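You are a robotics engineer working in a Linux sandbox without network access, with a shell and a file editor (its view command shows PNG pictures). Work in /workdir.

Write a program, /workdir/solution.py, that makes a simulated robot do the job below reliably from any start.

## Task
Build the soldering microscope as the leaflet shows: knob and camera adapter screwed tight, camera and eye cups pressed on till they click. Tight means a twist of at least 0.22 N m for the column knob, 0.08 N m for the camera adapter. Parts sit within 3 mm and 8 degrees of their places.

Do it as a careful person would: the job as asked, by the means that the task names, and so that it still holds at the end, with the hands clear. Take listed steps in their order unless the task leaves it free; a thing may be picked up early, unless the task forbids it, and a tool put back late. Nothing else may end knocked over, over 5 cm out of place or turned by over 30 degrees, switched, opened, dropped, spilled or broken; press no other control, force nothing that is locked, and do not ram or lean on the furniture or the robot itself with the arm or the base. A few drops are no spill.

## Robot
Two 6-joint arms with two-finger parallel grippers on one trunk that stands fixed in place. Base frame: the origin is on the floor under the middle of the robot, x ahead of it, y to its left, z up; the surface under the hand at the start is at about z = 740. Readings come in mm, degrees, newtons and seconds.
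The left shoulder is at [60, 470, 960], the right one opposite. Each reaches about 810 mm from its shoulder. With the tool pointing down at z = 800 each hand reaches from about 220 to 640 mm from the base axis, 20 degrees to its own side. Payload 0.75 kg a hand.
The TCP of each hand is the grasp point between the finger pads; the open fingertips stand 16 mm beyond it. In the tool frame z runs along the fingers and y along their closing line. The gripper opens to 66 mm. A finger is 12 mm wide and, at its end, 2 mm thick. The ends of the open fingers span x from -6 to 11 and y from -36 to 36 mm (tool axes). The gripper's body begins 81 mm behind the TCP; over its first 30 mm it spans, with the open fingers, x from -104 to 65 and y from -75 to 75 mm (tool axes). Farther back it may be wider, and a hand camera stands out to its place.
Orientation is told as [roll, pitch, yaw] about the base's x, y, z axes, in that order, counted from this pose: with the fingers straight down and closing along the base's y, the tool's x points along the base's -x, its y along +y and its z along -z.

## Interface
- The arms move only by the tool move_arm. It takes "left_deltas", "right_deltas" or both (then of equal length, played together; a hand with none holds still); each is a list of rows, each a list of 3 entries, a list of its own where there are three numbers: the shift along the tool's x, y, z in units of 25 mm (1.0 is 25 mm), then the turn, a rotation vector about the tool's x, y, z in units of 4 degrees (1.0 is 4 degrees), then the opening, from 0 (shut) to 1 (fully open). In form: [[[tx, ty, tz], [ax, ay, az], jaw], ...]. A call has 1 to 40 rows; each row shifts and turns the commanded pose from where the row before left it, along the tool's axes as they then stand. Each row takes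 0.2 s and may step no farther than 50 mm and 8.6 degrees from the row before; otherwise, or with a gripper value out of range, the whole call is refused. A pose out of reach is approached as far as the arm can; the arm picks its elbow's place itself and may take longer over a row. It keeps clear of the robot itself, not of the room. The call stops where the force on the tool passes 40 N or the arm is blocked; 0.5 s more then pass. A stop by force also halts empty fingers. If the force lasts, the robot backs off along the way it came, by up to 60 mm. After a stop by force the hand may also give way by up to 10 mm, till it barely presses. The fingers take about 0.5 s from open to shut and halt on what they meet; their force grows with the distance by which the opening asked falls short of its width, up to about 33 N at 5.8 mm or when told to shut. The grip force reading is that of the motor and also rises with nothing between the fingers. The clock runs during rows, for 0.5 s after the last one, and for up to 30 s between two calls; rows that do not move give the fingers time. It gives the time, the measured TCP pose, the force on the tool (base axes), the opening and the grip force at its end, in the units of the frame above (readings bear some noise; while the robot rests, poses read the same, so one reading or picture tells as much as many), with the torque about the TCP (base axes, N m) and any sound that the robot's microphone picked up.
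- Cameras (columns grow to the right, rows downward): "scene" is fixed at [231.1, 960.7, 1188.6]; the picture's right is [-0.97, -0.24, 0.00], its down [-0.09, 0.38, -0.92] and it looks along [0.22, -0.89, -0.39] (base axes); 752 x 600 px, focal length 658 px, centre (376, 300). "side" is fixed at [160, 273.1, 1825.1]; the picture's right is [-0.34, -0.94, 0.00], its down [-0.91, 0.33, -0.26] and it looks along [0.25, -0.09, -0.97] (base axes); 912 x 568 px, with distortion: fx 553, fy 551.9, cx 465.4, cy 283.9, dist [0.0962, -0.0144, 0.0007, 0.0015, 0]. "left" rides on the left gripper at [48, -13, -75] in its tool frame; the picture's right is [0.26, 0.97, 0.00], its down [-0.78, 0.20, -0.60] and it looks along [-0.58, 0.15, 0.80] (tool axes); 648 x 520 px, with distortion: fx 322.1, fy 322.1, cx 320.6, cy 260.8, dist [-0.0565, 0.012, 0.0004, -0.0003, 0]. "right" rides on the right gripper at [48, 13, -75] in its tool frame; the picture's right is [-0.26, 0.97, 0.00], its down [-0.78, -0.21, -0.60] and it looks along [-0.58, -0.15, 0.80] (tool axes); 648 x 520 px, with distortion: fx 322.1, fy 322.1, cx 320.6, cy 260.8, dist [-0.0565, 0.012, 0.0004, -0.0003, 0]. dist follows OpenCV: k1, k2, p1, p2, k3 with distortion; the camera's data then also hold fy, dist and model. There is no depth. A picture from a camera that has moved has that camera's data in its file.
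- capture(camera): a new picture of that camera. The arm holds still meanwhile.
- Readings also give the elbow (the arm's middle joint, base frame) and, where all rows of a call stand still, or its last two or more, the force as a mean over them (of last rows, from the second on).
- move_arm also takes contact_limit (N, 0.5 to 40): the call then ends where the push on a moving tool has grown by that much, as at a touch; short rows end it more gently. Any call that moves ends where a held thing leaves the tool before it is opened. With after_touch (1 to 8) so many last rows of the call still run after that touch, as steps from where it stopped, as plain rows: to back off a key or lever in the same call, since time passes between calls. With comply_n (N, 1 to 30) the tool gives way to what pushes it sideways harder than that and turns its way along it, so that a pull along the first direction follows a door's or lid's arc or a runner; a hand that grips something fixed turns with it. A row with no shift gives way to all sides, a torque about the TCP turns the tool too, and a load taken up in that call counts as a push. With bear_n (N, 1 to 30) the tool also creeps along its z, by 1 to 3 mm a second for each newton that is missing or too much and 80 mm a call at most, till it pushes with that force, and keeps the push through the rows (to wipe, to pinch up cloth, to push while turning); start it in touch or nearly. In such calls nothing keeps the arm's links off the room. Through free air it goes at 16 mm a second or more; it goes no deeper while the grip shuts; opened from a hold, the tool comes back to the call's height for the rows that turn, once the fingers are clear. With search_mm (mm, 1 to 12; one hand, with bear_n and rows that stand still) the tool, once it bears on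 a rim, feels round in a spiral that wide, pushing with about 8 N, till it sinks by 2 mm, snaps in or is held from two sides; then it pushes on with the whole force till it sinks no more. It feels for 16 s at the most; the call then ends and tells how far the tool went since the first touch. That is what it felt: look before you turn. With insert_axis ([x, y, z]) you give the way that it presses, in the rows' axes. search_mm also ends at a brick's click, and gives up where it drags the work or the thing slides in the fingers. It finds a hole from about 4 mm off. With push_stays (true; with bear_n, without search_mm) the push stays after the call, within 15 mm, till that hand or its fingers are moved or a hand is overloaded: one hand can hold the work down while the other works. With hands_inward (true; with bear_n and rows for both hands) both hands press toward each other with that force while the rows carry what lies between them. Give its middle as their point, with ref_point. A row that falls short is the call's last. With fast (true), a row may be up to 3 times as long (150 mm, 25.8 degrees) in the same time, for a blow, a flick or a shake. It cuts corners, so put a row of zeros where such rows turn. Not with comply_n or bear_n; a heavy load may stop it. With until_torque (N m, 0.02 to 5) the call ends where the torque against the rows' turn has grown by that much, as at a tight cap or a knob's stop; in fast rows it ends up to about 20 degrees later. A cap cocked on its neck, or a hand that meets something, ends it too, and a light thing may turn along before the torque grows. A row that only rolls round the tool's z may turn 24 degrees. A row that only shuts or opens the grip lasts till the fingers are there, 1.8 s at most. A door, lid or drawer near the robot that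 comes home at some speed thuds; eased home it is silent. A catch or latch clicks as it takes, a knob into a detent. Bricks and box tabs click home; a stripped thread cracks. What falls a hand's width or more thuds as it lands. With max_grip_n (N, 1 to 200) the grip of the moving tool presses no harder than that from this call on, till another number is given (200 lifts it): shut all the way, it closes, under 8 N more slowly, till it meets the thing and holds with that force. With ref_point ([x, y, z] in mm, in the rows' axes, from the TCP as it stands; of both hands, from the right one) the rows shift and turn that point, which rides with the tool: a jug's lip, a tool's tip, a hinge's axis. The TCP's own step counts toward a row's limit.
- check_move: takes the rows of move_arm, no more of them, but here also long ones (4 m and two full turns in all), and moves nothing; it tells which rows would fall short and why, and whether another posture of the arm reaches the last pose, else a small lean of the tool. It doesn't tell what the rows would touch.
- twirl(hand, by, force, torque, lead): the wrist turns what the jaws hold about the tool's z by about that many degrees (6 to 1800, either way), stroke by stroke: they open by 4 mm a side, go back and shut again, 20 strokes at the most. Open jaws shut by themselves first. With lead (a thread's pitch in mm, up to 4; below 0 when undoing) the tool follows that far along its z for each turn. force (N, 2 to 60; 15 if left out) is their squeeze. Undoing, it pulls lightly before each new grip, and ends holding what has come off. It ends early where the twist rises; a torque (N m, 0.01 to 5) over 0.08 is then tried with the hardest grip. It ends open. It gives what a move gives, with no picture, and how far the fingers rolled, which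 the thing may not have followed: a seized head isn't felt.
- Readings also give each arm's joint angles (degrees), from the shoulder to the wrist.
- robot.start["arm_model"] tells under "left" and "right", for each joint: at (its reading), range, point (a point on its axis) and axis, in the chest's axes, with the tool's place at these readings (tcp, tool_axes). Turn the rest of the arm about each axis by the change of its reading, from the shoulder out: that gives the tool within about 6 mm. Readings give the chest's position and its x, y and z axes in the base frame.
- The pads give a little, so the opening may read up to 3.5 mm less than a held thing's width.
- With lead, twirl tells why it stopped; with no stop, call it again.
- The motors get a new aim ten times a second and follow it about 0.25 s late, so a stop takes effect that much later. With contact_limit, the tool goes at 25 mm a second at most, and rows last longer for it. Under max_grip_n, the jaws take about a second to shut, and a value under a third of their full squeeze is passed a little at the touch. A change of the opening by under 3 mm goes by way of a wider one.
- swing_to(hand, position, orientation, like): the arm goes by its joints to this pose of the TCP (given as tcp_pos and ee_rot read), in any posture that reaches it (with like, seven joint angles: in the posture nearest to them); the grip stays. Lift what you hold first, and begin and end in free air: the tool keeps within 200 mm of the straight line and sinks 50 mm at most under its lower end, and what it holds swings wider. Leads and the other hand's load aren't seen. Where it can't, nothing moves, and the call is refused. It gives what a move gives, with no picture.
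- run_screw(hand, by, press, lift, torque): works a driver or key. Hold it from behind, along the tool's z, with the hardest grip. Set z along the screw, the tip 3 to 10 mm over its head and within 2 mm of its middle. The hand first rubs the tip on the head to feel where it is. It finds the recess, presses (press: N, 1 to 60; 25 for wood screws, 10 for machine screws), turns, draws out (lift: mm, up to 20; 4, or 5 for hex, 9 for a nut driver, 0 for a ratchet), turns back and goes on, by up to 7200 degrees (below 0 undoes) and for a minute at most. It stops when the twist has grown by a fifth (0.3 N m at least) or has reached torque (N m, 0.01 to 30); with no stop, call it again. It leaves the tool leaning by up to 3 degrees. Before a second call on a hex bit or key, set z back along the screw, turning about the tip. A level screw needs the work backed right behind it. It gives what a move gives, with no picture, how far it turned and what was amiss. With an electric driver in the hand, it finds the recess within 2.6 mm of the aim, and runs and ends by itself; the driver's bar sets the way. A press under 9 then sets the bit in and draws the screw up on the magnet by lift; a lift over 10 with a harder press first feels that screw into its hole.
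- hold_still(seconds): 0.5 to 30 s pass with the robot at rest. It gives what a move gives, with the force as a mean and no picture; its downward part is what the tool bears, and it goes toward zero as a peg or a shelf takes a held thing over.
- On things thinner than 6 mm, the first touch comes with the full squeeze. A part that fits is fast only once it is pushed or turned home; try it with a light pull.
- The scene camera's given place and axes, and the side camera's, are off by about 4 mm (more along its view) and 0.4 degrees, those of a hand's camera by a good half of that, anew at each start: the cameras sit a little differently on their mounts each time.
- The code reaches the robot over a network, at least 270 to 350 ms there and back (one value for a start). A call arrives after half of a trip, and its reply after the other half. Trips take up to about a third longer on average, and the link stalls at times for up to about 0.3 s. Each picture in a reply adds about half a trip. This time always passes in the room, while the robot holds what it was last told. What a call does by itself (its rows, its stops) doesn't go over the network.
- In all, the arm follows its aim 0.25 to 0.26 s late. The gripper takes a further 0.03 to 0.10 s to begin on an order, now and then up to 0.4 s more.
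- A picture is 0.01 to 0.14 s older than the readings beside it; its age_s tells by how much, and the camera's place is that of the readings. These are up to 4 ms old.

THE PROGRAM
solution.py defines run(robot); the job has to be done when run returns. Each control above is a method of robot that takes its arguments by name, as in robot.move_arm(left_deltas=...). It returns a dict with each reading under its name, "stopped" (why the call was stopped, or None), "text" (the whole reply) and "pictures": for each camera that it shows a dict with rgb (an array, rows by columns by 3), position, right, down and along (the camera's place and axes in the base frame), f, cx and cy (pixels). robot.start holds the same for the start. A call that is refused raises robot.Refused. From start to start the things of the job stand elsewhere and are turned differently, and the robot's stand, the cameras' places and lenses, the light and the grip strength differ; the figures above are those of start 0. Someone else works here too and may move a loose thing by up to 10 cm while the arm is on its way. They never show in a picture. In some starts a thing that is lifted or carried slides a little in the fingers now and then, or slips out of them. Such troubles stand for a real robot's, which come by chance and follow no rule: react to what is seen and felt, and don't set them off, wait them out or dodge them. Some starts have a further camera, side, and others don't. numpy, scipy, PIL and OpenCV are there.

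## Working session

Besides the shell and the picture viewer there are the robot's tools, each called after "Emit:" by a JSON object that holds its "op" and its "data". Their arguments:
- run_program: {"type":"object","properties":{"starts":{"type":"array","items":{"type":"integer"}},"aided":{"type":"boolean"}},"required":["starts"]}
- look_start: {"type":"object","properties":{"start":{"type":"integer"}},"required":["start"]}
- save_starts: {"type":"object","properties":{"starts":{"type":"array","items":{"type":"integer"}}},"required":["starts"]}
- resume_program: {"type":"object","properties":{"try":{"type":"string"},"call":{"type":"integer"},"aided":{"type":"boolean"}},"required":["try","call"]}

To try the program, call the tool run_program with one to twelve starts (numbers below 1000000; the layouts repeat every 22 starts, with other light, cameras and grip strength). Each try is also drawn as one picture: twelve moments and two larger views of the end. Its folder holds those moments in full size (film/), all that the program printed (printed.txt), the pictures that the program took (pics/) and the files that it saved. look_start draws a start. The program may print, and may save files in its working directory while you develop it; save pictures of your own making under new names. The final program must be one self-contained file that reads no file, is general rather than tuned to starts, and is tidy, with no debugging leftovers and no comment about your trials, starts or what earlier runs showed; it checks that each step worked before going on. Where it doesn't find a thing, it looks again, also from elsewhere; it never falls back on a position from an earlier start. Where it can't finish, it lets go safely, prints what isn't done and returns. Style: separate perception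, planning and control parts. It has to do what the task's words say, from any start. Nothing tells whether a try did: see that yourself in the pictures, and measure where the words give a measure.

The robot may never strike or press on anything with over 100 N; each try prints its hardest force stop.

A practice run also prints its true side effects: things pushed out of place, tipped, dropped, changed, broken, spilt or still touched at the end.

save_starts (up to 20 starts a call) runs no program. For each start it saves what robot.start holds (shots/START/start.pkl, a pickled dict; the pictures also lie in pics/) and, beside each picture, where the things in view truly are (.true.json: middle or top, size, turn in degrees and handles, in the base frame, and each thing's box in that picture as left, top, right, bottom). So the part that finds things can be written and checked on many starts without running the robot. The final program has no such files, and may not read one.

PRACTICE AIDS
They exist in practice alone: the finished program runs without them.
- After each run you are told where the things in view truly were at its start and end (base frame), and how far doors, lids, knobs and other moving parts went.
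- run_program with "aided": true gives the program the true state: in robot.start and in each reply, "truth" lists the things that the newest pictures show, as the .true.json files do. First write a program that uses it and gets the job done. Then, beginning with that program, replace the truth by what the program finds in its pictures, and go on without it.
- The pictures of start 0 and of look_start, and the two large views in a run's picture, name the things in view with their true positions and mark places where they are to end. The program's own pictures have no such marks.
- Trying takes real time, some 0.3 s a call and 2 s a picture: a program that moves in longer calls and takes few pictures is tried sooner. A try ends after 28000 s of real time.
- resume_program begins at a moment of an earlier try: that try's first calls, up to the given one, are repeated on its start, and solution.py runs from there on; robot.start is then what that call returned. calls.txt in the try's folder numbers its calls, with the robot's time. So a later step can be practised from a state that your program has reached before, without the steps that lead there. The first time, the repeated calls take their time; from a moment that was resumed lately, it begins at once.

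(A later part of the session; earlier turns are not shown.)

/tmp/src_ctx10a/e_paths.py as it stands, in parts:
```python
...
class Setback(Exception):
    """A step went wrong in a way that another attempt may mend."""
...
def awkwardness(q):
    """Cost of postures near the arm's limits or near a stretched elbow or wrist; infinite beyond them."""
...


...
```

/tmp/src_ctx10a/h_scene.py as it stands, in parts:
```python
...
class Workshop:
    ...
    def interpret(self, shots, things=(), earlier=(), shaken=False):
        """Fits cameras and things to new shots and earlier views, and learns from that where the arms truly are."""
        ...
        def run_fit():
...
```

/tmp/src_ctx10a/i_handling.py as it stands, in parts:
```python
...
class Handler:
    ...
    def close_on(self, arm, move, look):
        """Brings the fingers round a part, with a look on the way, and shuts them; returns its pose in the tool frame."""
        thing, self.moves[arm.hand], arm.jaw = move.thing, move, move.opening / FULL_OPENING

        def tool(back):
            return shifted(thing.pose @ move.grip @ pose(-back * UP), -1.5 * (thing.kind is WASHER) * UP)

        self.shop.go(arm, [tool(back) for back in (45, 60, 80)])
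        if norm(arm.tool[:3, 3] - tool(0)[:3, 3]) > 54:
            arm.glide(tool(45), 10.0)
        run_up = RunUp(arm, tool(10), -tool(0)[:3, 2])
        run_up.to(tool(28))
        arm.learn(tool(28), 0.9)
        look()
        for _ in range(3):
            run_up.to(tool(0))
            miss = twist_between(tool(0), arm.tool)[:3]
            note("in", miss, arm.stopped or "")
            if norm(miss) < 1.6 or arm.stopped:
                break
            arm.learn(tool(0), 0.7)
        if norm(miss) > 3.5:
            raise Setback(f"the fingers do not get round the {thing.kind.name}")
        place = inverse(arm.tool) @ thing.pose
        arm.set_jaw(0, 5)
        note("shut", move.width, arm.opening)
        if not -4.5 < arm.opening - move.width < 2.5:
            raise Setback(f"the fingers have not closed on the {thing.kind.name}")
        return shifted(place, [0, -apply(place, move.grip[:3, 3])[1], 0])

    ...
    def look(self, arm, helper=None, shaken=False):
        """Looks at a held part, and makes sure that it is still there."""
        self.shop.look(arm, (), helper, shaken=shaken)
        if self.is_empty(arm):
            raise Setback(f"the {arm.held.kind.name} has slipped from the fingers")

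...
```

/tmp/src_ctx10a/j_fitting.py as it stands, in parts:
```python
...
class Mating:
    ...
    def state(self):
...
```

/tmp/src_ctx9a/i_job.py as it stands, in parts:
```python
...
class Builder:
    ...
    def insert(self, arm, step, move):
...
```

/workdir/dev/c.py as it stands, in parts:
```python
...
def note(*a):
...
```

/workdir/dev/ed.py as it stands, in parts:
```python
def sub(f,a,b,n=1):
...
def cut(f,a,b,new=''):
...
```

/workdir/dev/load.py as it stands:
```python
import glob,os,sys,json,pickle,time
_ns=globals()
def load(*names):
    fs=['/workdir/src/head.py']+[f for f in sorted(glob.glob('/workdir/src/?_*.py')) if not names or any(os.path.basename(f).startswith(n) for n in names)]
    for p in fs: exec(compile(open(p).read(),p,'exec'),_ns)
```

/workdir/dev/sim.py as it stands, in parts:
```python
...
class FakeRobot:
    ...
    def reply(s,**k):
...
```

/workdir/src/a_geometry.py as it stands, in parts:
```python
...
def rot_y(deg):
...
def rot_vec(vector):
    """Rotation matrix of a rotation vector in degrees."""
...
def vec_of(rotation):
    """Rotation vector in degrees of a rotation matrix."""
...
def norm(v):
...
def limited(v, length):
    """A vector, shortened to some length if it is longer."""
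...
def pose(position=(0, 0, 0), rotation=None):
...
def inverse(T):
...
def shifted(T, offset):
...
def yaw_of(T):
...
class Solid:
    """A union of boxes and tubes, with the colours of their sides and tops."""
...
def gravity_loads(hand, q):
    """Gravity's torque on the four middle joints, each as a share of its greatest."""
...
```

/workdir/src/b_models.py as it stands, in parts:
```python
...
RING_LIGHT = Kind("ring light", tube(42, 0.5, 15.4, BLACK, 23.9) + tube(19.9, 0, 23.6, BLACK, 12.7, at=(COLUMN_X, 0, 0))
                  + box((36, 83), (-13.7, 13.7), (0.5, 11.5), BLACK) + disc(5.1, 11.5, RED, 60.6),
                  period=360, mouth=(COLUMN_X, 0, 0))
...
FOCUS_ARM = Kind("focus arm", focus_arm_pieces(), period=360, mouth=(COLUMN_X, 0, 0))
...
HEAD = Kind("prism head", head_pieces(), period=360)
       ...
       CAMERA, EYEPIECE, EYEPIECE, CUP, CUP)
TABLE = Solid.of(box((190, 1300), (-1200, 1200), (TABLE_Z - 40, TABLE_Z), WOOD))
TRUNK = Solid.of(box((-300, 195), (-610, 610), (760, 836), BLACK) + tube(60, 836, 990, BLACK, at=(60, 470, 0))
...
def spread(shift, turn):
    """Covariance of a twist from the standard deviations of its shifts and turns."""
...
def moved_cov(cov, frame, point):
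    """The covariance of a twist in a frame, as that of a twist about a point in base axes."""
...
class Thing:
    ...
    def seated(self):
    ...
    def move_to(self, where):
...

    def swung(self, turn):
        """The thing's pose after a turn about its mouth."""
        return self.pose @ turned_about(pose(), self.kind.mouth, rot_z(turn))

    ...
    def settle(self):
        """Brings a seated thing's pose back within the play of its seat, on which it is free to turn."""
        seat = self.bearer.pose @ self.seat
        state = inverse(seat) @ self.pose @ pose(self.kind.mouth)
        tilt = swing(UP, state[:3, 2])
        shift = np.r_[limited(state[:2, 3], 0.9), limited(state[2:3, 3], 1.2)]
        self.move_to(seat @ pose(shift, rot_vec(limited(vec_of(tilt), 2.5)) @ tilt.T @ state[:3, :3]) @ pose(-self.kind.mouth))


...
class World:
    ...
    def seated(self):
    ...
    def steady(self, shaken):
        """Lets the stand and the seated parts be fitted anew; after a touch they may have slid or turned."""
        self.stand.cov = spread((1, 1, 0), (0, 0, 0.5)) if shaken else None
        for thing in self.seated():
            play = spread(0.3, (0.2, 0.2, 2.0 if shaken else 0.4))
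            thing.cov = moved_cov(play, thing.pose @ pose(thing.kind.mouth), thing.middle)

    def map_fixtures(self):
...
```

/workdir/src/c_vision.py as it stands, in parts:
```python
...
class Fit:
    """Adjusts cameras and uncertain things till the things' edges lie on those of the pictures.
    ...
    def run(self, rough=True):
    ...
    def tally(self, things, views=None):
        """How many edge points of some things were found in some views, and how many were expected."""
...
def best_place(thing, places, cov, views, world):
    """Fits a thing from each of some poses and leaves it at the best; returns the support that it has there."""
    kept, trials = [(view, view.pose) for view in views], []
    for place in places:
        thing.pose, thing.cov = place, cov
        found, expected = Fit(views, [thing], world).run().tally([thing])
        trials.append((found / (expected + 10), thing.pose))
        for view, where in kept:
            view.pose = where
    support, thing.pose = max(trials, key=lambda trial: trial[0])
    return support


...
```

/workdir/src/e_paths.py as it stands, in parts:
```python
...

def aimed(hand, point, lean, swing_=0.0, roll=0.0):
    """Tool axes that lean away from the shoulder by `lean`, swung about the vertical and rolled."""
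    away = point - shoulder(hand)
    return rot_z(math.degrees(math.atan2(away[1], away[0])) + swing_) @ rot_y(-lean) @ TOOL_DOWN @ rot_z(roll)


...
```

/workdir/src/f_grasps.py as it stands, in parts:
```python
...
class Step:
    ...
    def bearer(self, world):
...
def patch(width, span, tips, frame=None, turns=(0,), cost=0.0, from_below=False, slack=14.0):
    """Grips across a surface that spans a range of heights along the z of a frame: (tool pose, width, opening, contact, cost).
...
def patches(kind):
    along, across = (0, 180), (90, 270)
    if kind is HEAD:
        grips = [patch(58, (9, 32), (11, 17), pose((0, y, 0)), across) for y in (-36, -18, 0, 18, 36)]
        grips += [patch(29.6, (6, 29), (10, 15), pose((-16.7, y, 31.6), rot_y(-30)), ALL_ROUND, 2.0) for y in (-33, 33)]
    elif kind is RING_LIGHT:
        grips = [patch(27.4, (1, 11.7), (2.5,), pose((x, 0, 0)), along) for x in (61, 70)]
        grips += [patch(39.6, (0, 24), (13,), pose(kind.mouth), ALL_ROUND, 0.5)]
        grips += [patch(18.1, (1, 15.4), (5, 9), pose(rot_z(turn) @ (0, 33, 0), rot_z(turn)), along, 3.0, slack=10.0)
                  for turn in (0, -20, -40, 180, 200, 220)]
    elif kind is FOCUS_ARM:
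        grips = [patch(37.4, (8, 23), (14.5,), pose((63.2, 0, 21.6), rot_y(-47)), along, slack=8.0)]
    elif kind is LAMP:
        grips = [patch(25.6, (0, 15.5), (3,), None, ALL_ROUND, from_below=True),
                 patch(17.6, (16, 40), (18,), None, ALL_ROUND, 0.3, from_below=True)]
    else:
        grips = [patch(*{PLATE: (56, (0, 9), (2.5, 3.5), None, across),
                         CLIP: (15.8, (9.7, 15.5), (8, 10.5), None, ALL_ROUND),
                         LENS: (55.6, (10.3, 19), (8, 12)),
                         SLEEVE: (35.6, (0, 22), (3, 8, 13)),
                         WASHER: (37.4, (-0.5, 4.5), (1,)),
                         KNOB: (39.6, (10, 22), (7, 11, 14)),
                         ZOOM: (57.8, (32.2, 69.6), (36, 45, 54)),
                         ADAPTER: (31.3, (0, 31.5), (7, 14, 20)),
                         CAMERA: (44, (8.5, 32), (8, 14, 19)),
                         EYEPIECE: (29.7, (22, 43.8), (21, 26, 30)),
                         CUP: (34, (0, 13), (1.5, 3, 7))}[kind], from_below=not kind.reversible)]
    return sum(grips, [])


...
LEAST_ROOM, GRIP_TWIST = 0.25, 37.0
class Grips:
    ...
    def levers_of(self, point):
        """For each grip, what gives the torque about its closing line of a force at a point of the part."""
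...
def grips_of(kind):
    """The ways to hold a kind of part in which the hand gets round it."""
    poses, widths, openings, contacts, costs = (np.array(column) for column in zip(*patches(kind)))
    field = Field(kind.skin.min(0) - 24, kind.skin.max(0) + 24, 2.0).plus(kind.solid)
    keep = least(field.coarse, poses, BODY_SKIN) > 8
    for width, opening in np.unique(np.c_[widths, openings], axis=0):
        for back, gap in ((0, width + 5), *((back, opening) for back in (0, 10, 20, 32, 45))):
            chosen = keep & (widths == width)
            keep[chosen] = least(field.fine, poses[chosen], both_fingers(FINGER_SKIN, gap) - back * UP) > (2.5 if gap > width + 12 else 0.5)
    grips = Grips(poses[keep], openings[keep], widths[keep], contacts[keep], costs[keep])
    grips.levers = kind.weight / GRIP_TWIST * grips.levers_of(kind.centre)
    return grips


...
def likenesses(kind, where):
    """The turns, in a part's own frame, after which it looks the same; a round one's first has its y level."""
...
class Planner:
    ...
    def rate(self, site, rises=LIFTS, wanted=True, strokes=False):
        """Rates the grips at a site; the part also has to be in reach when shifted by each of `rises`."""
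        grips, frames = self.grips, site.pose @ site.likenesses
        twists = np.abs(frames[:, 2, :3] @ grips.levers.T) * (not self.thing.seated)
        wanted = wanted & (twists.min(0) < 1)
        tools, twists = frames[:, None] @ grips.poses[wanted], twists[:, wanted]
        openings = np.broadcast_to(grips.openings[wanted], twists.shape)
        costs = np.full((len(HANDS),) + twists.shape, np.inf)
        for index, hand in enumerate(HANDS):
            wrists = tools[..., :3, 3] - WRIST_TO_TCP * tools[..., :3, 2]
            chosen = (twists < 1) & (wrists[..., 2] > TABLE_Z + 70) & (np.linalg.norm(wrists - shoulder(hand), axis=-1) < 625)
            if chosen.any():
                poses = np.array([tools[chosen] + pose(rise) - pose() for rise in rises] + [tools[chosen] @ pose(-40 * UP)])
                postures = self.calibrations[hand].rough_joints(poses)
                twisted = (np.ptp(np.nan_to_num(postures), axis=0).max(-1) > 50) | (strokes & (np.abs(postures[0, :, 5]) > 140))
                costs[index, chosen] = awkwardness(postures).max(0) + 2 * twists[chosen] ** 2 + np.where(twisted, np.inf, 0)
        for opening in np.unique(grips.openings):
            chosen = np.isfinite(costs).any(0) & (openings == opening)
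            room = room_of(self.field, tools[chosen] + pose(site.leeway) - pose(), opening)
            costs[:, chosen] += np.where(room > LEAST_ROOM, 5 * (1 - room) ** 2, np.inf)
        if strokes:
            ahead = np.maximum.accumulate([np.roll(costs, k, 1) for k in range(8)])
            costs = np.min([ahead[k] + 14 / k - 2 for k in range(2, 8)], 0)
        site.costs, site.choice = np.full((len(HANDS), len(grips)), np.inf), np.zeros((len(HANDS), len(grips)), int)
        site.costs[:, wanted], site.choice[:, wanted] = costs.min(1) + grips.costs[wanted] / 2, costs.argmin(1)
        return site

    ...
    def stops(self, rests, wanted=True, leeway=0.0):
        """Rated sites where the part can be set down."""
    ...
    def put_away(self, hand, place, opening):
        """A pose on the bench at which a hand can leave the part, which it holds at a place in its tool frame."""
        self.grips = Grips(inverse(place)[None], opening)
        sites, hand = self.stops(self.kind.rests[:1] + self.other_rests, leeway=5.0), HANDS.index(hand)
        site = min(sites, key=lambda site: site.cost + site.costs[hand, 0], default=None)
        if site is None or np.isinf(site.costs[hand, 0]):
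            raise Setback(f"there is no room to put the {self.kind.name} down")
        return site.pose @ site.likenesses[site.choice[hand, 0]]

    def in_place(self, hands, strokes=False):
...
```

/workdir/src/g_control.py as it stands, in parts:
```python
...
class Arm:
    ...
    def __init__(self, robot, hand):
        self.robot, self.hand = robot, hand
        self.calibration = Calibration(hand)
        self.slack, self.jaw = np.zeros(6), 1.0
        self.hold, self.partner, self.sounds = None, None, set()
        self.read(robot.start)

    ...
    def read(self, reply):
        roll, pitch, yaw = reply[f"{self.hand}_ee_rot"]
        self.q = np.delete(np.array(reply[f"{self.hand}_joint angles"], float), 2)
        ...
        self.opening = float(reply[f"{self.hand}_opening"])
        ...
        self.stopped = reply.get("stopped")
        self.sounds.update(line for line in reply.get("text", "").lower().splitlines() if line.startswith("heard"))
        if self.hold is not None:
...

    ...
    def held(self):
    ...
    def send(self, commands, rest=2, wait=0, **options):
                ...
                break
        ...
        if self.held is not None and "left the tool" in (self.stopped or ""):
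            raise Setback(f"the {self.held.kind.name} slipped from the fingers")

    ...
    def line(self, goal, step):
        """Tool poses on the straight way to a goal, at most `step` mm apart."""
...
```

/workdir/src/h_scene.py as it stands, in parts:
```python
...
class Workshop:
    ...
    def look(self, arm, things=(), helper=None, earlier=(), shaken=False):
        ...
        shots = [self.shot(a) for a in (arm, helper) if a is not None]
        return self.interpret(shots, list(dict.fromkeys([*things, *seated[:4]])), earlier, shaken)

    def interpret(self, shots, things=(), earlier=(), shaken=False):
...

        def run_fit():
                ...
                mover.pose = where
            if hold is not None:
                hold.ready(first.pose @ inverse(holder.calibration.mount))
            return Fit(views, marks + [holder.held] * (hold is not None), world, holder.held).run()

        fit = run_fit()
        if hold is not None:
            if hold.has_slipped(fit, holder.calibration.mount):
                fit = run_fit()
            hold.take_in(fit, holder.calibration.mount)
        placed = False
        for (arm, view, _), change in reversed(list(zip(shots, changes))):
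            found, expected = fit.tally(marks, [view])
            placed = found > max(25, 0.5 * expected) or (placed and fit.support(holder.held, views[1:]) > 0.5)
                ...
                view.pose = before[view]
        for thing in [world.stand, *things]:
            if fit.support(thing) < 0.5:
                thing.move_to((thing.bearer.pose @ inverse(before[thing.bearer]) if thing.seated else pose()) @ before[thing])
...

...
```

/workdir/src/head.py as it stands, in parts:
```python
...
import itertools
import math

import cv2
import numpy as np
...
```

```bash
cd /workdir && grep -n "best_place" src/*.py; grep -ho "heard[^\"]*" runs/029_*/notes.txt | sort | uniq -c | sort -rn | head; cat > /tmp/a.py <<'E'
import sys; sys.path.insert(0,'/workdir/dev')
from c import *
for k in dict.fromkeys(KIT): print(k.name, round(k.weight,2), end=' | ')
g=grips_of(FOCUS_ARM); print()
for i in range(len(g)): print(i, g.poses[i][:3,3].round(1), g.poses[i][:3,2].round(2), g.poses[i][:3,0].round(2), g.contacts[i].round(1), round(g.costs[i],2), g.levers[i].round(2))
E
python /tmp/a.py; cat dev/lifts.py; python dev/lifts.py 029 | head -70
```

```text
src/c_vision.py:363:def best_place(thing, places, cov, views, world):
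src/j_fitting.py:245:        if best_place(thing, places, spread(2.5, 4.0), fit.views, self.world) < 0.5:
     12 heard: snap
      2 heard: thud
stage plate 0.5 | stage clip 0.03 | spot lamp 0.23 | ring light 0.87 | guard lens 0.37 | spacer sleeve 0.1 | focus arm 1.7 | column washer 0.02 | column knob 0.28 | zoom body 1.7 | prism head 2.56 | camera adapter 0.25 | camera 0.45 | eyepiece 0.27 | eye cup 0.06 | 
0 [42.   0.  45.8] [ 0.73  0.   -0.68] [-0.68  0.   -0.73] [ 3.2  0.  12.8] 0.61 [-0.8   0.   -0.27]
1 [37.6  0.  41.1] [ 0.73  0.   -0.68] [ 0.68 -0.    0.73] [ 3.2  0.  12.8] 0.61 [ 0.8  -0.    0.27]
2 [37.6  0.  41.1] [ 0.73  0.   -0.68] [0.68 0.   0.73] [ 3.2  0.  12.8] 0.61 [0.8  0.   0.27]
3 [42.  -0.  45.8] [ 0.73  0.   -0.68] [-0.68  0.   -0.73] [ 3.2  0.  12.8] 0.61 [-0.8   0.   -0.27]
4 [39.9  0.  45.2] [ 0.84  0.   -0.54] [-0.54  0.   -0.84] [ 3.7  0.  13.2] 0.65 [-0.81  0.   -0.28]
5 [38.   0.  43.2] [ 0.6  0.  -0.8] [ 0.8 -0.   0.6] [ 3.7  0.  13.2] 0.65 [ 0.81 -0.    0.28]
6 [37.2  0.  39.2] [ 0.84  0.   -0.54] [0.54 0.   0.84] [ 2.7  0.  12.5] 0.59 [0.8  0.   0.27]
7 [43.9 -0.  46.3] [ 0.6  0.  -0.8] [-0.8 -0.  -0.6] [ 2.7  0.  12.5] 0.59 [-0.8  -0.   -0.27]
8 [38.   0.  44.2] [ 0.92  0.   -0.39] [-0.39  0.   -0.92] [ 4.2  0.  13.3] 0.67 [-0.82  0.   -0.29]
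9 [38.9 -0.  45.1] [ 0.45  0.   -0.89] [ 0.89 -0.    0.45] [ 4.2  0.  13.3] 0.67 [ 0.82 -0.    0.29]
10 [36.5  0.  37.7] [ 0.92  0.   -0.39] [0.39 0.   0.92] [ 2.3  0.  12.6] 0.6 [0.81 0.   0.28]
11 [45.3 -0.  47.1] [ 0.45  0.   -0.89] [-0.89 -0.   -0.45] [ 2.3  0.  12.6] 0.6 [-0.81 -0.   -0.28]
12 [35.   0.  36.1] [ 0.92  0.   -0.39] [0.39 0.   0.92] [ 3.5  0.  15.5] 3.04 [0.74 0.   0.2 ]
13 [46.7 -0.  48.7] [ 0.45  0.   -0.89] [-0.89 -0.   -0.45] [ 3.5  0.  15.5] 3.04 [-0.74 -0.   -0.2 ]
14 [40.1 -0.  46.5] [ 0.29  0.   -0.96] [ 0.96 -0.    0.29] [ 4.8  0.  13.2] 0.68 [ 0.83 -0.    0.3 ]
15 [35.2  0.  41.2] [ 0.97  0.   -0.22] [-0.22  0.   -0.97] [ 3.5  0.  15.5] 3.04 [-0.78  0.   -0.25]
16 [41.7 -0.  48.1] [ 0.29  0.   -0.96] [ 0.96 -0.    0.29] [ 3.5  0.  15.5] 3.04 [ 0.78 -0.    0.25]
17 [36.4  0.  36.2] [ 0.97  0.   -0.22] [0.22 0.   0.97] [ 1.7  0.  12.3] 0.6 [0.82 0.   0.29]
18 [46.8 -0.  47.3] [ 0.29  0.   -0.96] [-0.96 -0.   -0.29] [ 1.7  0.  12.3] 0.6 [-0.82 -0.   -0.29]
19 [34.2  0.  33.9] [ 0.97  0.   -0.22] [0.22 0.   0.97] [ 3.5  0.  15.5] 3.04 [0.76 0.   0.22]
20 [48.9 -0.  49.6] [ 0.29  0.   -0.96] [-0.96 -0.   -0.29] [ 3.5  0.  15.5] 3.04 [-0.76 -0.   -0.22]
21 [41.6 -0.  47.2] [ 0.12  0.   -0.99] [ 0.99 -0.    0.12] [ 5.4  0.  12.6] 0.67 [ 0.83 -0.    0.3 ]
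22 [43.7 -0.  49.6] [ 0.12  0.   -0.99] [ 0.99 -0.    0.12] [ 3.7  0.  15.5] 3.06 [ 0.8  -0.    0.26]
23 [48.1 -0.  46.7] [ 0.12  0.   -0.99] [-0.99 -0.   -0.12] [ 0.9  0.  11.4] 0.58 [-0.83 -0.   -0.29]
24 [49.9 -0.  48.6] [ 0.12  0.   -0.99] [-0.99 -0.   -0.12] [ 2.5  0.  13.7] 1.51 [-0.8  -0.   -0.27]
25 [43.  -0.  47.1] [-0.05  0.   -1.  ] [ 1.   -0.   -0.05] [ 6.   0.  11.5] 0.63 [ 0.83 -0.    0.3 ]
26 [44.8 -0.  49. ] [-0.05  0.   -1.  ] [ 1.   -0.   -0.05] [ 4.8  0.  13.8] 1.57 [ 0.82 -0.    0.28]
27 [48.7 -0.  44.6] [-0.05  0.   -1.  ] [-1.   -0.    0.05] [-0.3  0.   9.4] 0.52 [-0.83 -0.   -0.3 ]
28 [52.1 -0.  48.3] [-0.05  0.   -1.  ] [-1.   -0.    0.05] [ 2.2  0.  13.7] 1.53 [-0.8  -0.   -0.27]
29 [53.5 -0.  49.8] [-0.05  0.   -1.  ] [-1.   -0.    0.05] [ 3.3  0.  15.5] 3.06 [-0.79 -0.   -0.26]
30 [43.9 -0.  45.6] [-0.22  0.   -0.97] [ 0.97 -0.   -0.22] [6.8 0.  9. ] 0.55 [ 0.83 -0.    0.3 ]
31 [47.3 -0.  49.3] [-0.22  0.   -0.97] [ 0.97 -0.   -0.22] [ 5.   0.  13.7] 1.58 [ 0.81 -0.    0.27]
32 [49.8 -0.  42.6] [-0.22  0.   -0.97] [-0.97 -0.    0.22] [-0.8  0.   7.6] 0.48 [-0.81  0.   -0.28]
33 [54.3 -0.  47.4] [-0.22  0.   -0.97] [-0.97 -0.    0.22] [ 2.   0.  13.6] 1.54 [-0.8   0.   -0.26]
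34 [55.7 -0.  48.9] [-0.22  0.   -0.97] [-0.97 -0.    0.22] [ 2.8  0.  15.5] 3.11 [-0.79  0.   -0.25]
35 [45.6 -0.  44.3] [-0.39  0.   -0.92] [ 0.92 -0.   -0.39] [6.8 0.  7.4] 0.49 [ 0.81 -0.    0.28]
36 [50. -0. 49.] [-0.39  0.   -0.92] [ 0.92 -0.   -0.39] [ 5.   0.  13.6] 1.58 [ 0.79 -0.    0.26]
37 [51.4 -0.  40.7] [-0.39  0.   -0.92] [-0.92 -0.    0.39] [-0.6  0.   6.5] 0.44 [-0.79  0.   -0.25]
38 [56.5 -0.  46.1] [-0.39  0.   -0.92] [-0.92 -0.    0.39] [ 1.8  0.  13.5] 1.56 [-0.79  0.   -0.25]
39 [57.9 -0.  47.6] [-0.39  0.   -0.92] [-0.92 -0.    0.39] [ 2.5  0.  15.5] 3.15 [-0.78  0.   -0.25]
40 [52.8 -0.  48.3] [-0.54  0.   -0.84] [ 0.84 -0.   -0.54] [ 4.9  0.  13.5] 1.56 [ 0.78 -0.    0.25]
41 [54.2 -0.  49.8] [-0.54  0.   -0.84] [ 0.84 -0.   -0.54] [ 4.5  0.  15.5] 3.15 [ 0.78 -0.    0.25]
42 [58.6 -0.  44.4] [-0.54  0.   -0.84] [-0.84 -0.    0.54] [ 1.9  0.  13.5] 1.54 [-0.78  0.   -0.24]
43 [60.1 -0.  46. ] [-0.54  0.   -0.84] [-0.84 -0.    0.54] [ 2.5  0.  15.5] 3.15 [-0.79  0.   -0.25]
44 [55.6 -0.  47. ] [-0.68  0.   -0.73] [ 0.73 -0.   -0.68] [ 4.7  0.  13.4] 1.54 [ 0.77 -0.    0.23]
45 [57.  -0.  48.5] [-0.68  0.   -0.73] [ 0.73 -0.   -0.68] [ 4.5  0.  15.5] 3.15 [ 0.78 -0.    0.24]
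from c import *
import re
out=[]
for d in sorted(glob.glob(f'/workdir/runs/{sys.argv[1]}_start*')):
    L=pickle.load(open(d+'/lite.pk','rb'))
    for l in open(d+'/notes.txt'):
        if m:=re.match(r'(\d+) == (.*) (left|right) ',l): kind,h=m[2],m[3]
        if m:=re.match(r'(\d+) (shut|hover)',l):
            i=int(m[1])
            if i+1<len(L) and L[i+1][0]=='move_arm' and h+'_deltas' in L[i+1][1]:
                r=L[i+1][2]; q=np.delete(r[h+'_joint angles'],2); F=np.array(r[h+'_wrist_force'])
                out.append((kind,norm((r[h+'_tcp_pos']-shoulder(h))[:2]),d[-2:],i,q[1],q[2],r[h+'_tcp_pos'][2]-L[i][2].get(h+'_tcp_pos',r[h+'_tcp_pos'])[2],norm(F[:2]),F[2],Calibration(h).loads(q)[0]))
for o in sorted(out):
    if o[0] in('focus arm',) and o[1]>560 or o[1]>710: print('%-14s r%4.0f %s@%d J2 %.0f J3 %.0f lift %.0f Fh %.0f Fz %.0f load %.2f'%o)Traceback (most recent call last):
  File "/workdir/dev/lifts.py", line 12, in <module>
    out.append((kind,norm((r[h+'_tcp_pos']-shoulder(h))[:2]),d[-2:],i,q[1],q[2],r[h+'_tcp_pos'][2]-L[i][2].get(h+'_tcp_pos',r[h+'_tcp_pos'])[2],norm(F[:2]),F[2],Calibration(h).loads(q)[0]))
                                                                                                                                                                 ^^^^^^^^^^^^^^^^^^^^
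AttributeError: 'Calibration' object has no attribute 'loads'
```

```bash
cd /workdir && sed -i 's/Calibration(h).loads(q)/gravity_loads(h,q)/' dev/lifts.py && python dev/lifts.py 029 | head -70; grep -A7 "== focus arm" runs/029_start*/notes.txt | grep -E "==|in \(|shut" | cut -c10-120 | head -70
```

```text
column washer  r 733 10@397 J2 50 J3 48 lift 0 Fh 2 Fz 4 load 0.92
column washer  r 733 10@394 J2 50 J3 47 lift 0 Fh 7 Fz 1 load 0.92
column washer  r 748 15@382 J2 53 J3 42 lift 0 Fh 5 Fz 4 load 0.94
column washer  r 749 15@385 J2 53 J3 42 lift 0 Fh 11 Fz 8 load 0.94
focus arm      r 565 t8@96 J2 38 J3 81 lift 36 Fh 2 Fz -8 load 0.78
focus arm      r 568 18@376 J2 27 J3 70 lift 0 Fh 2 Fz -1 load 0.73
focus arm      r 569 18@379 J2 27 J3 71 lift 0 Fh 2 Fz 4 load 0.73
focus arm      r 571 19@418 J2 28 J3 69 lift 0 Fh 1 Fz -1 load 0.73
focus arm      r 572 19@421 J2 28 J3 70 lift 0 Fh 3 Fz 5 load 0.74
focus arm      r 589 t4@428 J2 47 J3 61 lift 30 Fh 4 Fz -8 load 0.85
focus arm      r 601 t7@77 J2 35 J3 63 lift 0 Fh 1 Fz -2 load 0.79
focus arm      r 602 t7@74 J2 35 J3 62 lift 0 Fh 4 Fz -3 load 0.79
focus arm      r 606 t6@429 J2 32 J3 61 lift 0 Fh 1 Fz -1 load 0.78
focus arm      r 606 t6@432 J2 33 J3 62 lift 0 Fh 2 Fz -2 load 0.78
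focus arm      r 630 18@368 J2 49 J3 65 lift 30 Fh 2 Fz -8 load 0.87
focus arm      r 633 17@457 J2 38 J3 57 lift 0 Fh 1 Fz -3 load 0.82
focus arm      r 634 17@460 J2 38 J3 58 lift 0 Fh 6 Fz 4 load 0.82
focus arm      r 635 17@587 J2 36 J3 70 lift 0 Fh 1 Fz -1 load 0.80
focus arm      r 637 17@590 J2 36 J3 72 lift 0 Fh 3 Fz 2 load 0.80
focus arm      r 645 t5@347 J2 40 J3 59 lift 0 Fh 1 Fz -2 load 0.83
focus arm      r 645 t5@350 J2 40 J3 61 lift 0 Fh 1 Fz -1 load 0.83
focus arm      r 645 14@354 J2 40 J3 60 lift 0 Fh 0 Fz -2 load 0.83
focus arm      r 645 14@351 J2 39 J3 59 lift 0 Fh 1 Fz -2 load 0.83
focus arm      r 646 t9@79 J2 44 J3 52 lift 0 Fh 6 Fz -3 load 0.86
focus arm      r 647 t9@76 J2 44 J3 50 lift 0 Fh 1 Fz -1 load 0.86
focus arm      r 649 10@363 J2 41 J3 57 lift 0 Fh 2 Fz -1 load 0.84
focus arm      r 650 15@353 J2 40 J3 60 lift 0 Fh 1 Fz -3 load 0.84
focus arm      r 651 10@366 J2 41 J3 58 lift 0 Fh 2 Fz -0 load 0.84
focus arm      r 651 15@350 J2 39 J3 58 lift 0 Fh 2 Fz -1 load 0.84
focus arm      r 656 t6@421 J2 52 J3 59 lift 30 Fh 0 Fz -9 load 0.89
focus arm      r 658 19@410 J2 55 J3 54 lift 30 Fh 1 Fz -9 load 0.91
focus arm      r 715 t4@394 J2 65 J3 45 lift 22 Fh 12 Fz -10 load 0.95
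focus arm      r 717 17@579 J2 63 J3 55 lift 24 Fh 11 Fz -10 load 0.94
focus arm      r 721 t4@446 J2 68 J3 37 lift 1 Fh 20 Fz -15 load 0.97
focus arm      r 727 17@427 J2 69 J3 34 lift 4 Fh 27 Fz -16 load 0.98
guard lens     r 712 t4@315 J2 63 J3 47 lift 38 Fh 11 Fz -7 load 0.95
spacer sleeve  r 738 15@287 J2 49 J3 46 lift 0 Fh 2 Fz 1 load 0.92
spacer sleeve  r 739 15@290 J2 49 J3 48 lift 0 Fh 2 Fz 3 load 0.92
spacer sleeve  r 740 t5@313 J2 53 J3 42 lift 0 Fh 6 Fz -2 load 0.94
spacer sleeve  r 740 t5@310 J2 52 J3 39 lift 0 Fh 0 Fz 1 load 0.94
spacer sleeve  r 744 14@304 J2 54 J3 38 lift 0 Fh 2 Fz 2 load 0.94
spacer sleeve  r 745 14@301 J2 54 J3 38 lift 0 Fh 3 Fz 3 load 0.94
stage clip     r 715 t6@173 J2 61 J3 52 lift 40 Fh 10 Fz -5 load 0.94
zoom body      r 711 17@729 J2 59 J3 48 lift 29 Fh 3 Fz -7 load 0.94
zoom body      r 733 10@535 J2 62 J3 50 lift 29 Fh 12 Fz -10 load 0.95
start10/notes.txt:327 == focus arm left False 37.4 23.0
start10/notes.txt-334 in (2.8 0.5 2.2) 
start10/notes.txt-335 in (0.2 -0.1 1.9) 
start10/notes.txt-336 in (0.1 -1.2 2.2) 
start10/notes.txt-337 shut 37.4 37.5
start10/notes.txt:347 == focus arm left True 37.4 57.0
start10/notes.txt-353 in (-0.5 1.1 -0.6) 
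start10/notes.txt-354 shut 37.4 37.5
start14/notes.txt:318 == focus arm left False 37.4 3.0
start14/notes.txt-325 in (-0.4 0.1 -0.8) 
start14/notes.txt-326 shut 37.4 38.0
start14/notes.txt:336 == focus arm left True 37.4 57.0
start14/notes.txt-342 in (-0.7 -0.5 0.2) 
start14/notes.txt-343 shut 37.4 37.7
start15/notes.txt:317 == focus arm left False 37.4 23.0
start15/notes.txt-324 in (1.0 -0.1 0.8) 
start15/notes.txt-325 shut 37.4 37.8
start15/notes.txt:334 == focus arm left True 37.4 57.0
start15/notes.txt-340 in (0.6 0.4 -0.6) 
start15/notes.txt-341 shut 37.4 37.6
start17/notes.txt:399 == focus arm left False 37.4 23.0
start17/notes.txt-406 in (1.8 -1.1 3.7) 
start17/notes.txt-407 in (-0.0 -1.4 3.8) 
start17/notes.txt-408 in (1.0 0.4 2.4) 
start17/notes.txt-409 shut 37.4 37.7
start17/notes.txt:419 == focus arm right True 37.4 47.0
start17/notes.txt-426 in (0.7 0.7 0.3) 
start17/notes.txt-427 shut 37.4 37.7
start17/notes.txt:442 == focus arm right True 37.4 47.0
start17/notes.txt-448 in (0.7 0.6 1.1) 
start17/notes.txt-449 shut 37.4 37.5
start17/notes.txt:553 == focus arm left False 37.4 37.0
start17/notes.txt-560 in (-0.4 -0.8 -0.4) 
start17/notes.txt-561 shut 37.4 37.5
start17/notes.txt:570 == focus arm right True 37.4 67.0
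start17/notes.txt-578 in (0.2 -1.0 -1.2) 
start17/notes.txt-579 shut 37.4 37.8
start18/notes.txt:341 == focus arm left False 37.4 23.0
start18/notes.txt-348 in (0.3 -2.2 3.2) 
start18/notes.txt-349 in (0.5 -1.1 2.6) 
start18/notes.txt-350 in (0.1 -0.8 2.1) 
start18/notes.txt-351 shut 37.4 38.0
start18/notes.txt:360 == focus arm right True 37.4 37.0
start18/notes.txt-367 in (0.0 0.5 0.2) 
start18/notes.txt-368 shut 37.4 38.0
start19/notes.txt:372 == focus arm left False 37.4 23.0
start19/notes.txt-379 in (3.4 -3.1 5.5) 
start19/notes.txt-380 in (0.2 -0.8 4.1) 
start19/notes.txt-381 in (0.7 -1.2 4.2) 
start19/notes.txt:384 == focus arm left False 37.4 47.0
start19/notes.txt-390 in (0.1 -0.8 0.1) 
start19/notes.txt-391 shut 37.4 38.0
start19/notes.txt:402 == focus arm right True 37.4 37.0
start19/notes.txt-409 in (-1.0 -0.4 0.6) 
start19/notes.txt-410 shut 37.4 37.6
start4/notes.txt:368 == focus arm left False 37.4 3.0
start4/notes.txt-375 in (-0.7 1.0 -0.5) 
start4/notes.txt-376 shut 37.4 37.5
start4/notes.txt:386 == focus arm right True 37.4 57.0
start4/notes.txt-393 in (-1.0 0.6 -1.1) 
start4/notes.txt-394 shut 37.4 37.6
start4/notes.txt:419 == focus arm left False 37.4 23.0
start4/notes.txt-425 in (0.7 -0.7 2.9) 
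start4/notes.txt-426 in (0.8 -2.2 2.1) 
start4/notes.txt-427 in (0.3 -0.9 1.3) 
start4/notes.txt-428 shut 37.4 37.9
start4/notes.txt:438 == focus arm right True 37.4 47.0
start4/notes.txt-445 in (0.2 0.2 -0.3) 
start4/notes.txt-446 shut 37.4 37.9
start5/notes.txt:330 == focus arm left True 37.4 57.0
```

```bash
cd /workdir && cat > /tmp/e1.py <<'E'
import sys; sys.path.insert(0,'/workdir/dev')
from ed import *
# ---- models
sub('src/b_models.py','''        self.move_to(seat @ pose(shift, rot_vec(limited(vec_of(tilt), 2.5)) @ tilt.T @ state[:3, :3]) @ pose(-self.kind.mouth))''',
'''        self.pose = seat @ pose(shift, rot_vec(limited(vec_of(tilt), 2.5)) @ tilt.T @ state[:3, :3]) @ pose(-self.kind.mouth)''')
sub('src/b_models.py','''    def swung(self, turn):''','''    def allow(self, cov):
        """Lets the pose be fitted, with the covariance of a twist about the mouth."""
        self.cov = moved_cov(cov, self.pose @ pose(self.kind.mouth), self.middle)

    def swung(self, turn):''')
sub('src/b_models.py','''            play = spread(0.3, (0.2, 0.2, 2.0 if shaken else 0.4))
            thing.cov = moved_cov(play, thing.pose @ pose(thing.kind.mouth), thing.middle)
''','''            thing.allow(spread(0.3, (0.2, 0.2, 2.0 if shaken else 0.4)))
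''')
# ---- vision
sub('src/c_vision.py','''        thing.pose, thing.cov = place, cov
        found, expected = Fit(views, [thing], world).run().tally([thing])''','''        thing.move_to(place)
        thing.allow(cov)
        found, expected = Fit(views, [thing], world).run().tally([thing])''')
sub('src/c_vision.py','''    support, thing.pose = max(trials, key=lambda trial: trial[0])
    return support
''','''    support, place = max(trials, key=lambda trial: trial[0])
    thing.move_to(place)
    return support


def has_swung(thing, fit):
    """Looks whether a seated part that a fit did not find has turned on its seat, and if so leaves it there."""
    (found, expected), where = fit.tally([thing]), thing.pose
    if thing.kind not in SWINGING or expected < 100 or found > 0.4 * expected:
        return False
    places = [thing.swung(side * turn) for side in (1, -1) for turn in (5, 12, 21, 32, 45)]
    support = best_place(thing, places, spread(0.3, (0.2, 0.2, 3.0)), fit.views, fit.world)
    note("SWUNG?", thing.kind.name, found / expected, support, yaw_of(inverse(where) @ thing.pose))
    if support < 0.6:
        thing.move_to(where)
    return support >= 0.6


def keep_what_shows(fit, things, before):
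    """Leaves things, bearers first, as fitted if they showed well, and else as they were before on what bears them."""
    def shows(thing):
        return fit.support(thing) > (0.68 if thing.seated and thing.kind.is_round else 0.5) or any(map(shows, thing.riders))

    for thing in things:
        if not shows(thing):
            thing.pose = (thing.bearer.pose @ inverse(before[thing.bearer]) if thing.seated else pose()) @ before[thing]
        if thing.seated:
            thing.settle()
''')
sub('src/b_models.py','''TABLE = Solid.of(''','''SWINGING = (FOCUS_ARM, HEAD, RING_LIGHT)
TABLE = Solid.of(''')
# ---- scene
sub('src/h_scene.py','''        return self.interpret(shots, list(dict.fromkeys([*things, *seated[:4]])), earlier, shaken)''',
'''        near = [thing for top in [*things, *seated[:4]] for thing in top.stack if thing is not self.world.stand]
        return self.interpret(shots, list(dict.fromkeys(near)), earlier, shaken)''')
sub('src/h_scene.py','''        fit = run_fit()
        if hold is not None:
            if hold.has_slipped''','''        fit = run_fit()
        for thing in world.seated():
            if has_swung(thing, fit):
                before.update({rider: rider.pose for rider in world.seated() if thing in rider.stack})
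                world.steady(shaken)
                fit = run_fit()
        if hold is not None:
            if hold.has_slipped''')
cut('src/h_scene.py','''        for thing in [world.stand, *things]:
            if fit.support(thing) < 0.5:''','''        if hold is not None:
            holder.held.pose''','''        keep_what_shows(fit, [thing for thing in (world.stand, *world.parts) if thing in before], before)
''')
# ---- control
sub('src/g_control.py','self.hold, self.partner, self.sounds = None, None, set()','self.hold, self.partner, self.sounds = None, None, []')
sub('src/g_control.py','''self.sounds.update(line for line in reply.get("text", "").lower().splitlines() if line.startswith("heard"))''',
'''self.sounds += re.findall("snap|click|pop", " ".join(re.findall("heard.*", reply.get("text", "").lower())))''')
sub('src/head.py','import math\n','import math\nimport re\n')
sub('src/g_control.py','''raise Setback(f"the {self.held.kind.name} slipped from the fingers")''','''raise Slip(f"the {self.held.kind.name} slipped from the fingers")''')
sub('src/e_paths.py','''def aimed(''','''class Slip(Setback):
    """A part has left the fingers."""


def aimed(''')
sub('src/i_handling.py','''raise Setback(f"the {arm.held.kind.name} has slipped from the fingers")''','''raise Slip(f"the {arm.held.kind.name} has slipped from the fingers")''')
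sub('src/i_handling.py','if norm(miss) < 1.6 or arm.stopped:','if not 1.6 < norm(miss) < 7 or arm.stopped:')
# ---- grasps
sub('src/f_grasps.py','''        grips = [patch(37.4, (8, 23), (14.5,), pose((63.2, 0, 21.6), rot_y(-47)), along, slack=8.0)]''',
'''        grips = patch(37.4, (8, 23), (14.5,), pose((63.2, 0, 21.6), rot_y(-47)), along, slack=8.0)
        grips = [[grip for grip in grips if grip[0][0, 2] > -0.1]]''')
sub('src/f_grasps.py','''        twists = np.abs(frames[:, 2, :3] @ grips.levers.T) * (not self.thing.seated)
''','''        weight = self.kind.weight * (not self.thing.seated)
        twists = np.abs(frames[:, 2, :3] @ grips.levers.T) * weight / GRIP_TWIST
''')
sub('src/f_grasps.py','grips.levers = kind.weight / GRIP_TWIST * grips.levers_of(kind.centre)','grips.levers = grips.levers_of(kind.centre)')
sub('src/f_grasps.py','''                costs[index, chosen] = awkwardness(postures).max(0) + 2 * twists[chosen] ** 2 + np.where(twisted, np.inf, 0)
''','''                strain = np.fmax(gravity_loads(hand, postures[0])[:, 0] - 0.88, 0) / 0.04
                costs[index, chosen] = np.where(twisted, np.inf, awkwardness(postures).max(0) + 2 * twists[chosen] ** 2 + weight * strain ** 2)
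''')
sub('src/f_grasps.py','''        sites, hand = self.stops(self.kind.rests[:1] + self.other_rests, leeway=5.0), HANDS.index(hand)
        site = min(sites, key=lambda site: site.cost + site.costs[hand, 0], default=None)
        if site is None or np.isinf(site.costs[hand, 0]):
            raise Setback(f"there is no room to put the {self.kind.name} down")
        return site.pose @ site.likenesses[site.choice[hand, 0]]
''','''        hand, as_held = HANDS.index(hand), self.thing.pose[:3, :3]
        for rests, leeway in ((self.kind.rests[:1] + self.other_rests, 5.0), (self.kind.rests[:1] + [as_held], 18.0)):
            site = min(self.stops(rests, leeway=leeway), key=lambda site: site.cost + site.costs[hand, 0], default=None)
            if site is not None and np.isfinite(site.costs[hand, 0]):
                return shifted(site.pose @ site.likenesses[site.choice[hand, 0]], (leeway - 5.0) * UP)
        raise Setback(f"there is no room to put the {self.kind.name} down")
''')
E
python /tmp/e1.py; grep -n "heard" -r runs/029_start10/calls.txt | head -3; python - <<'E'
import pickle,glob
from collections import Counter
C=Counter()
for f in glob.glob('/workdir/runs/02[5-9]*/lite.pk'):
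    for e in pickle.load(open(f,'rb')):
        t=e[2].get('text','') if isinstance(e[2],dict) else ''
        for l in t.splitlines():
            if 'heard' in l.lower(): C[l]+=1
print(C)
E
```

```text
Counter({'heard: thud': 11, 'heard: snap': 6, 'heard: thud, thud': 1, 'heard: pop': 1})
```

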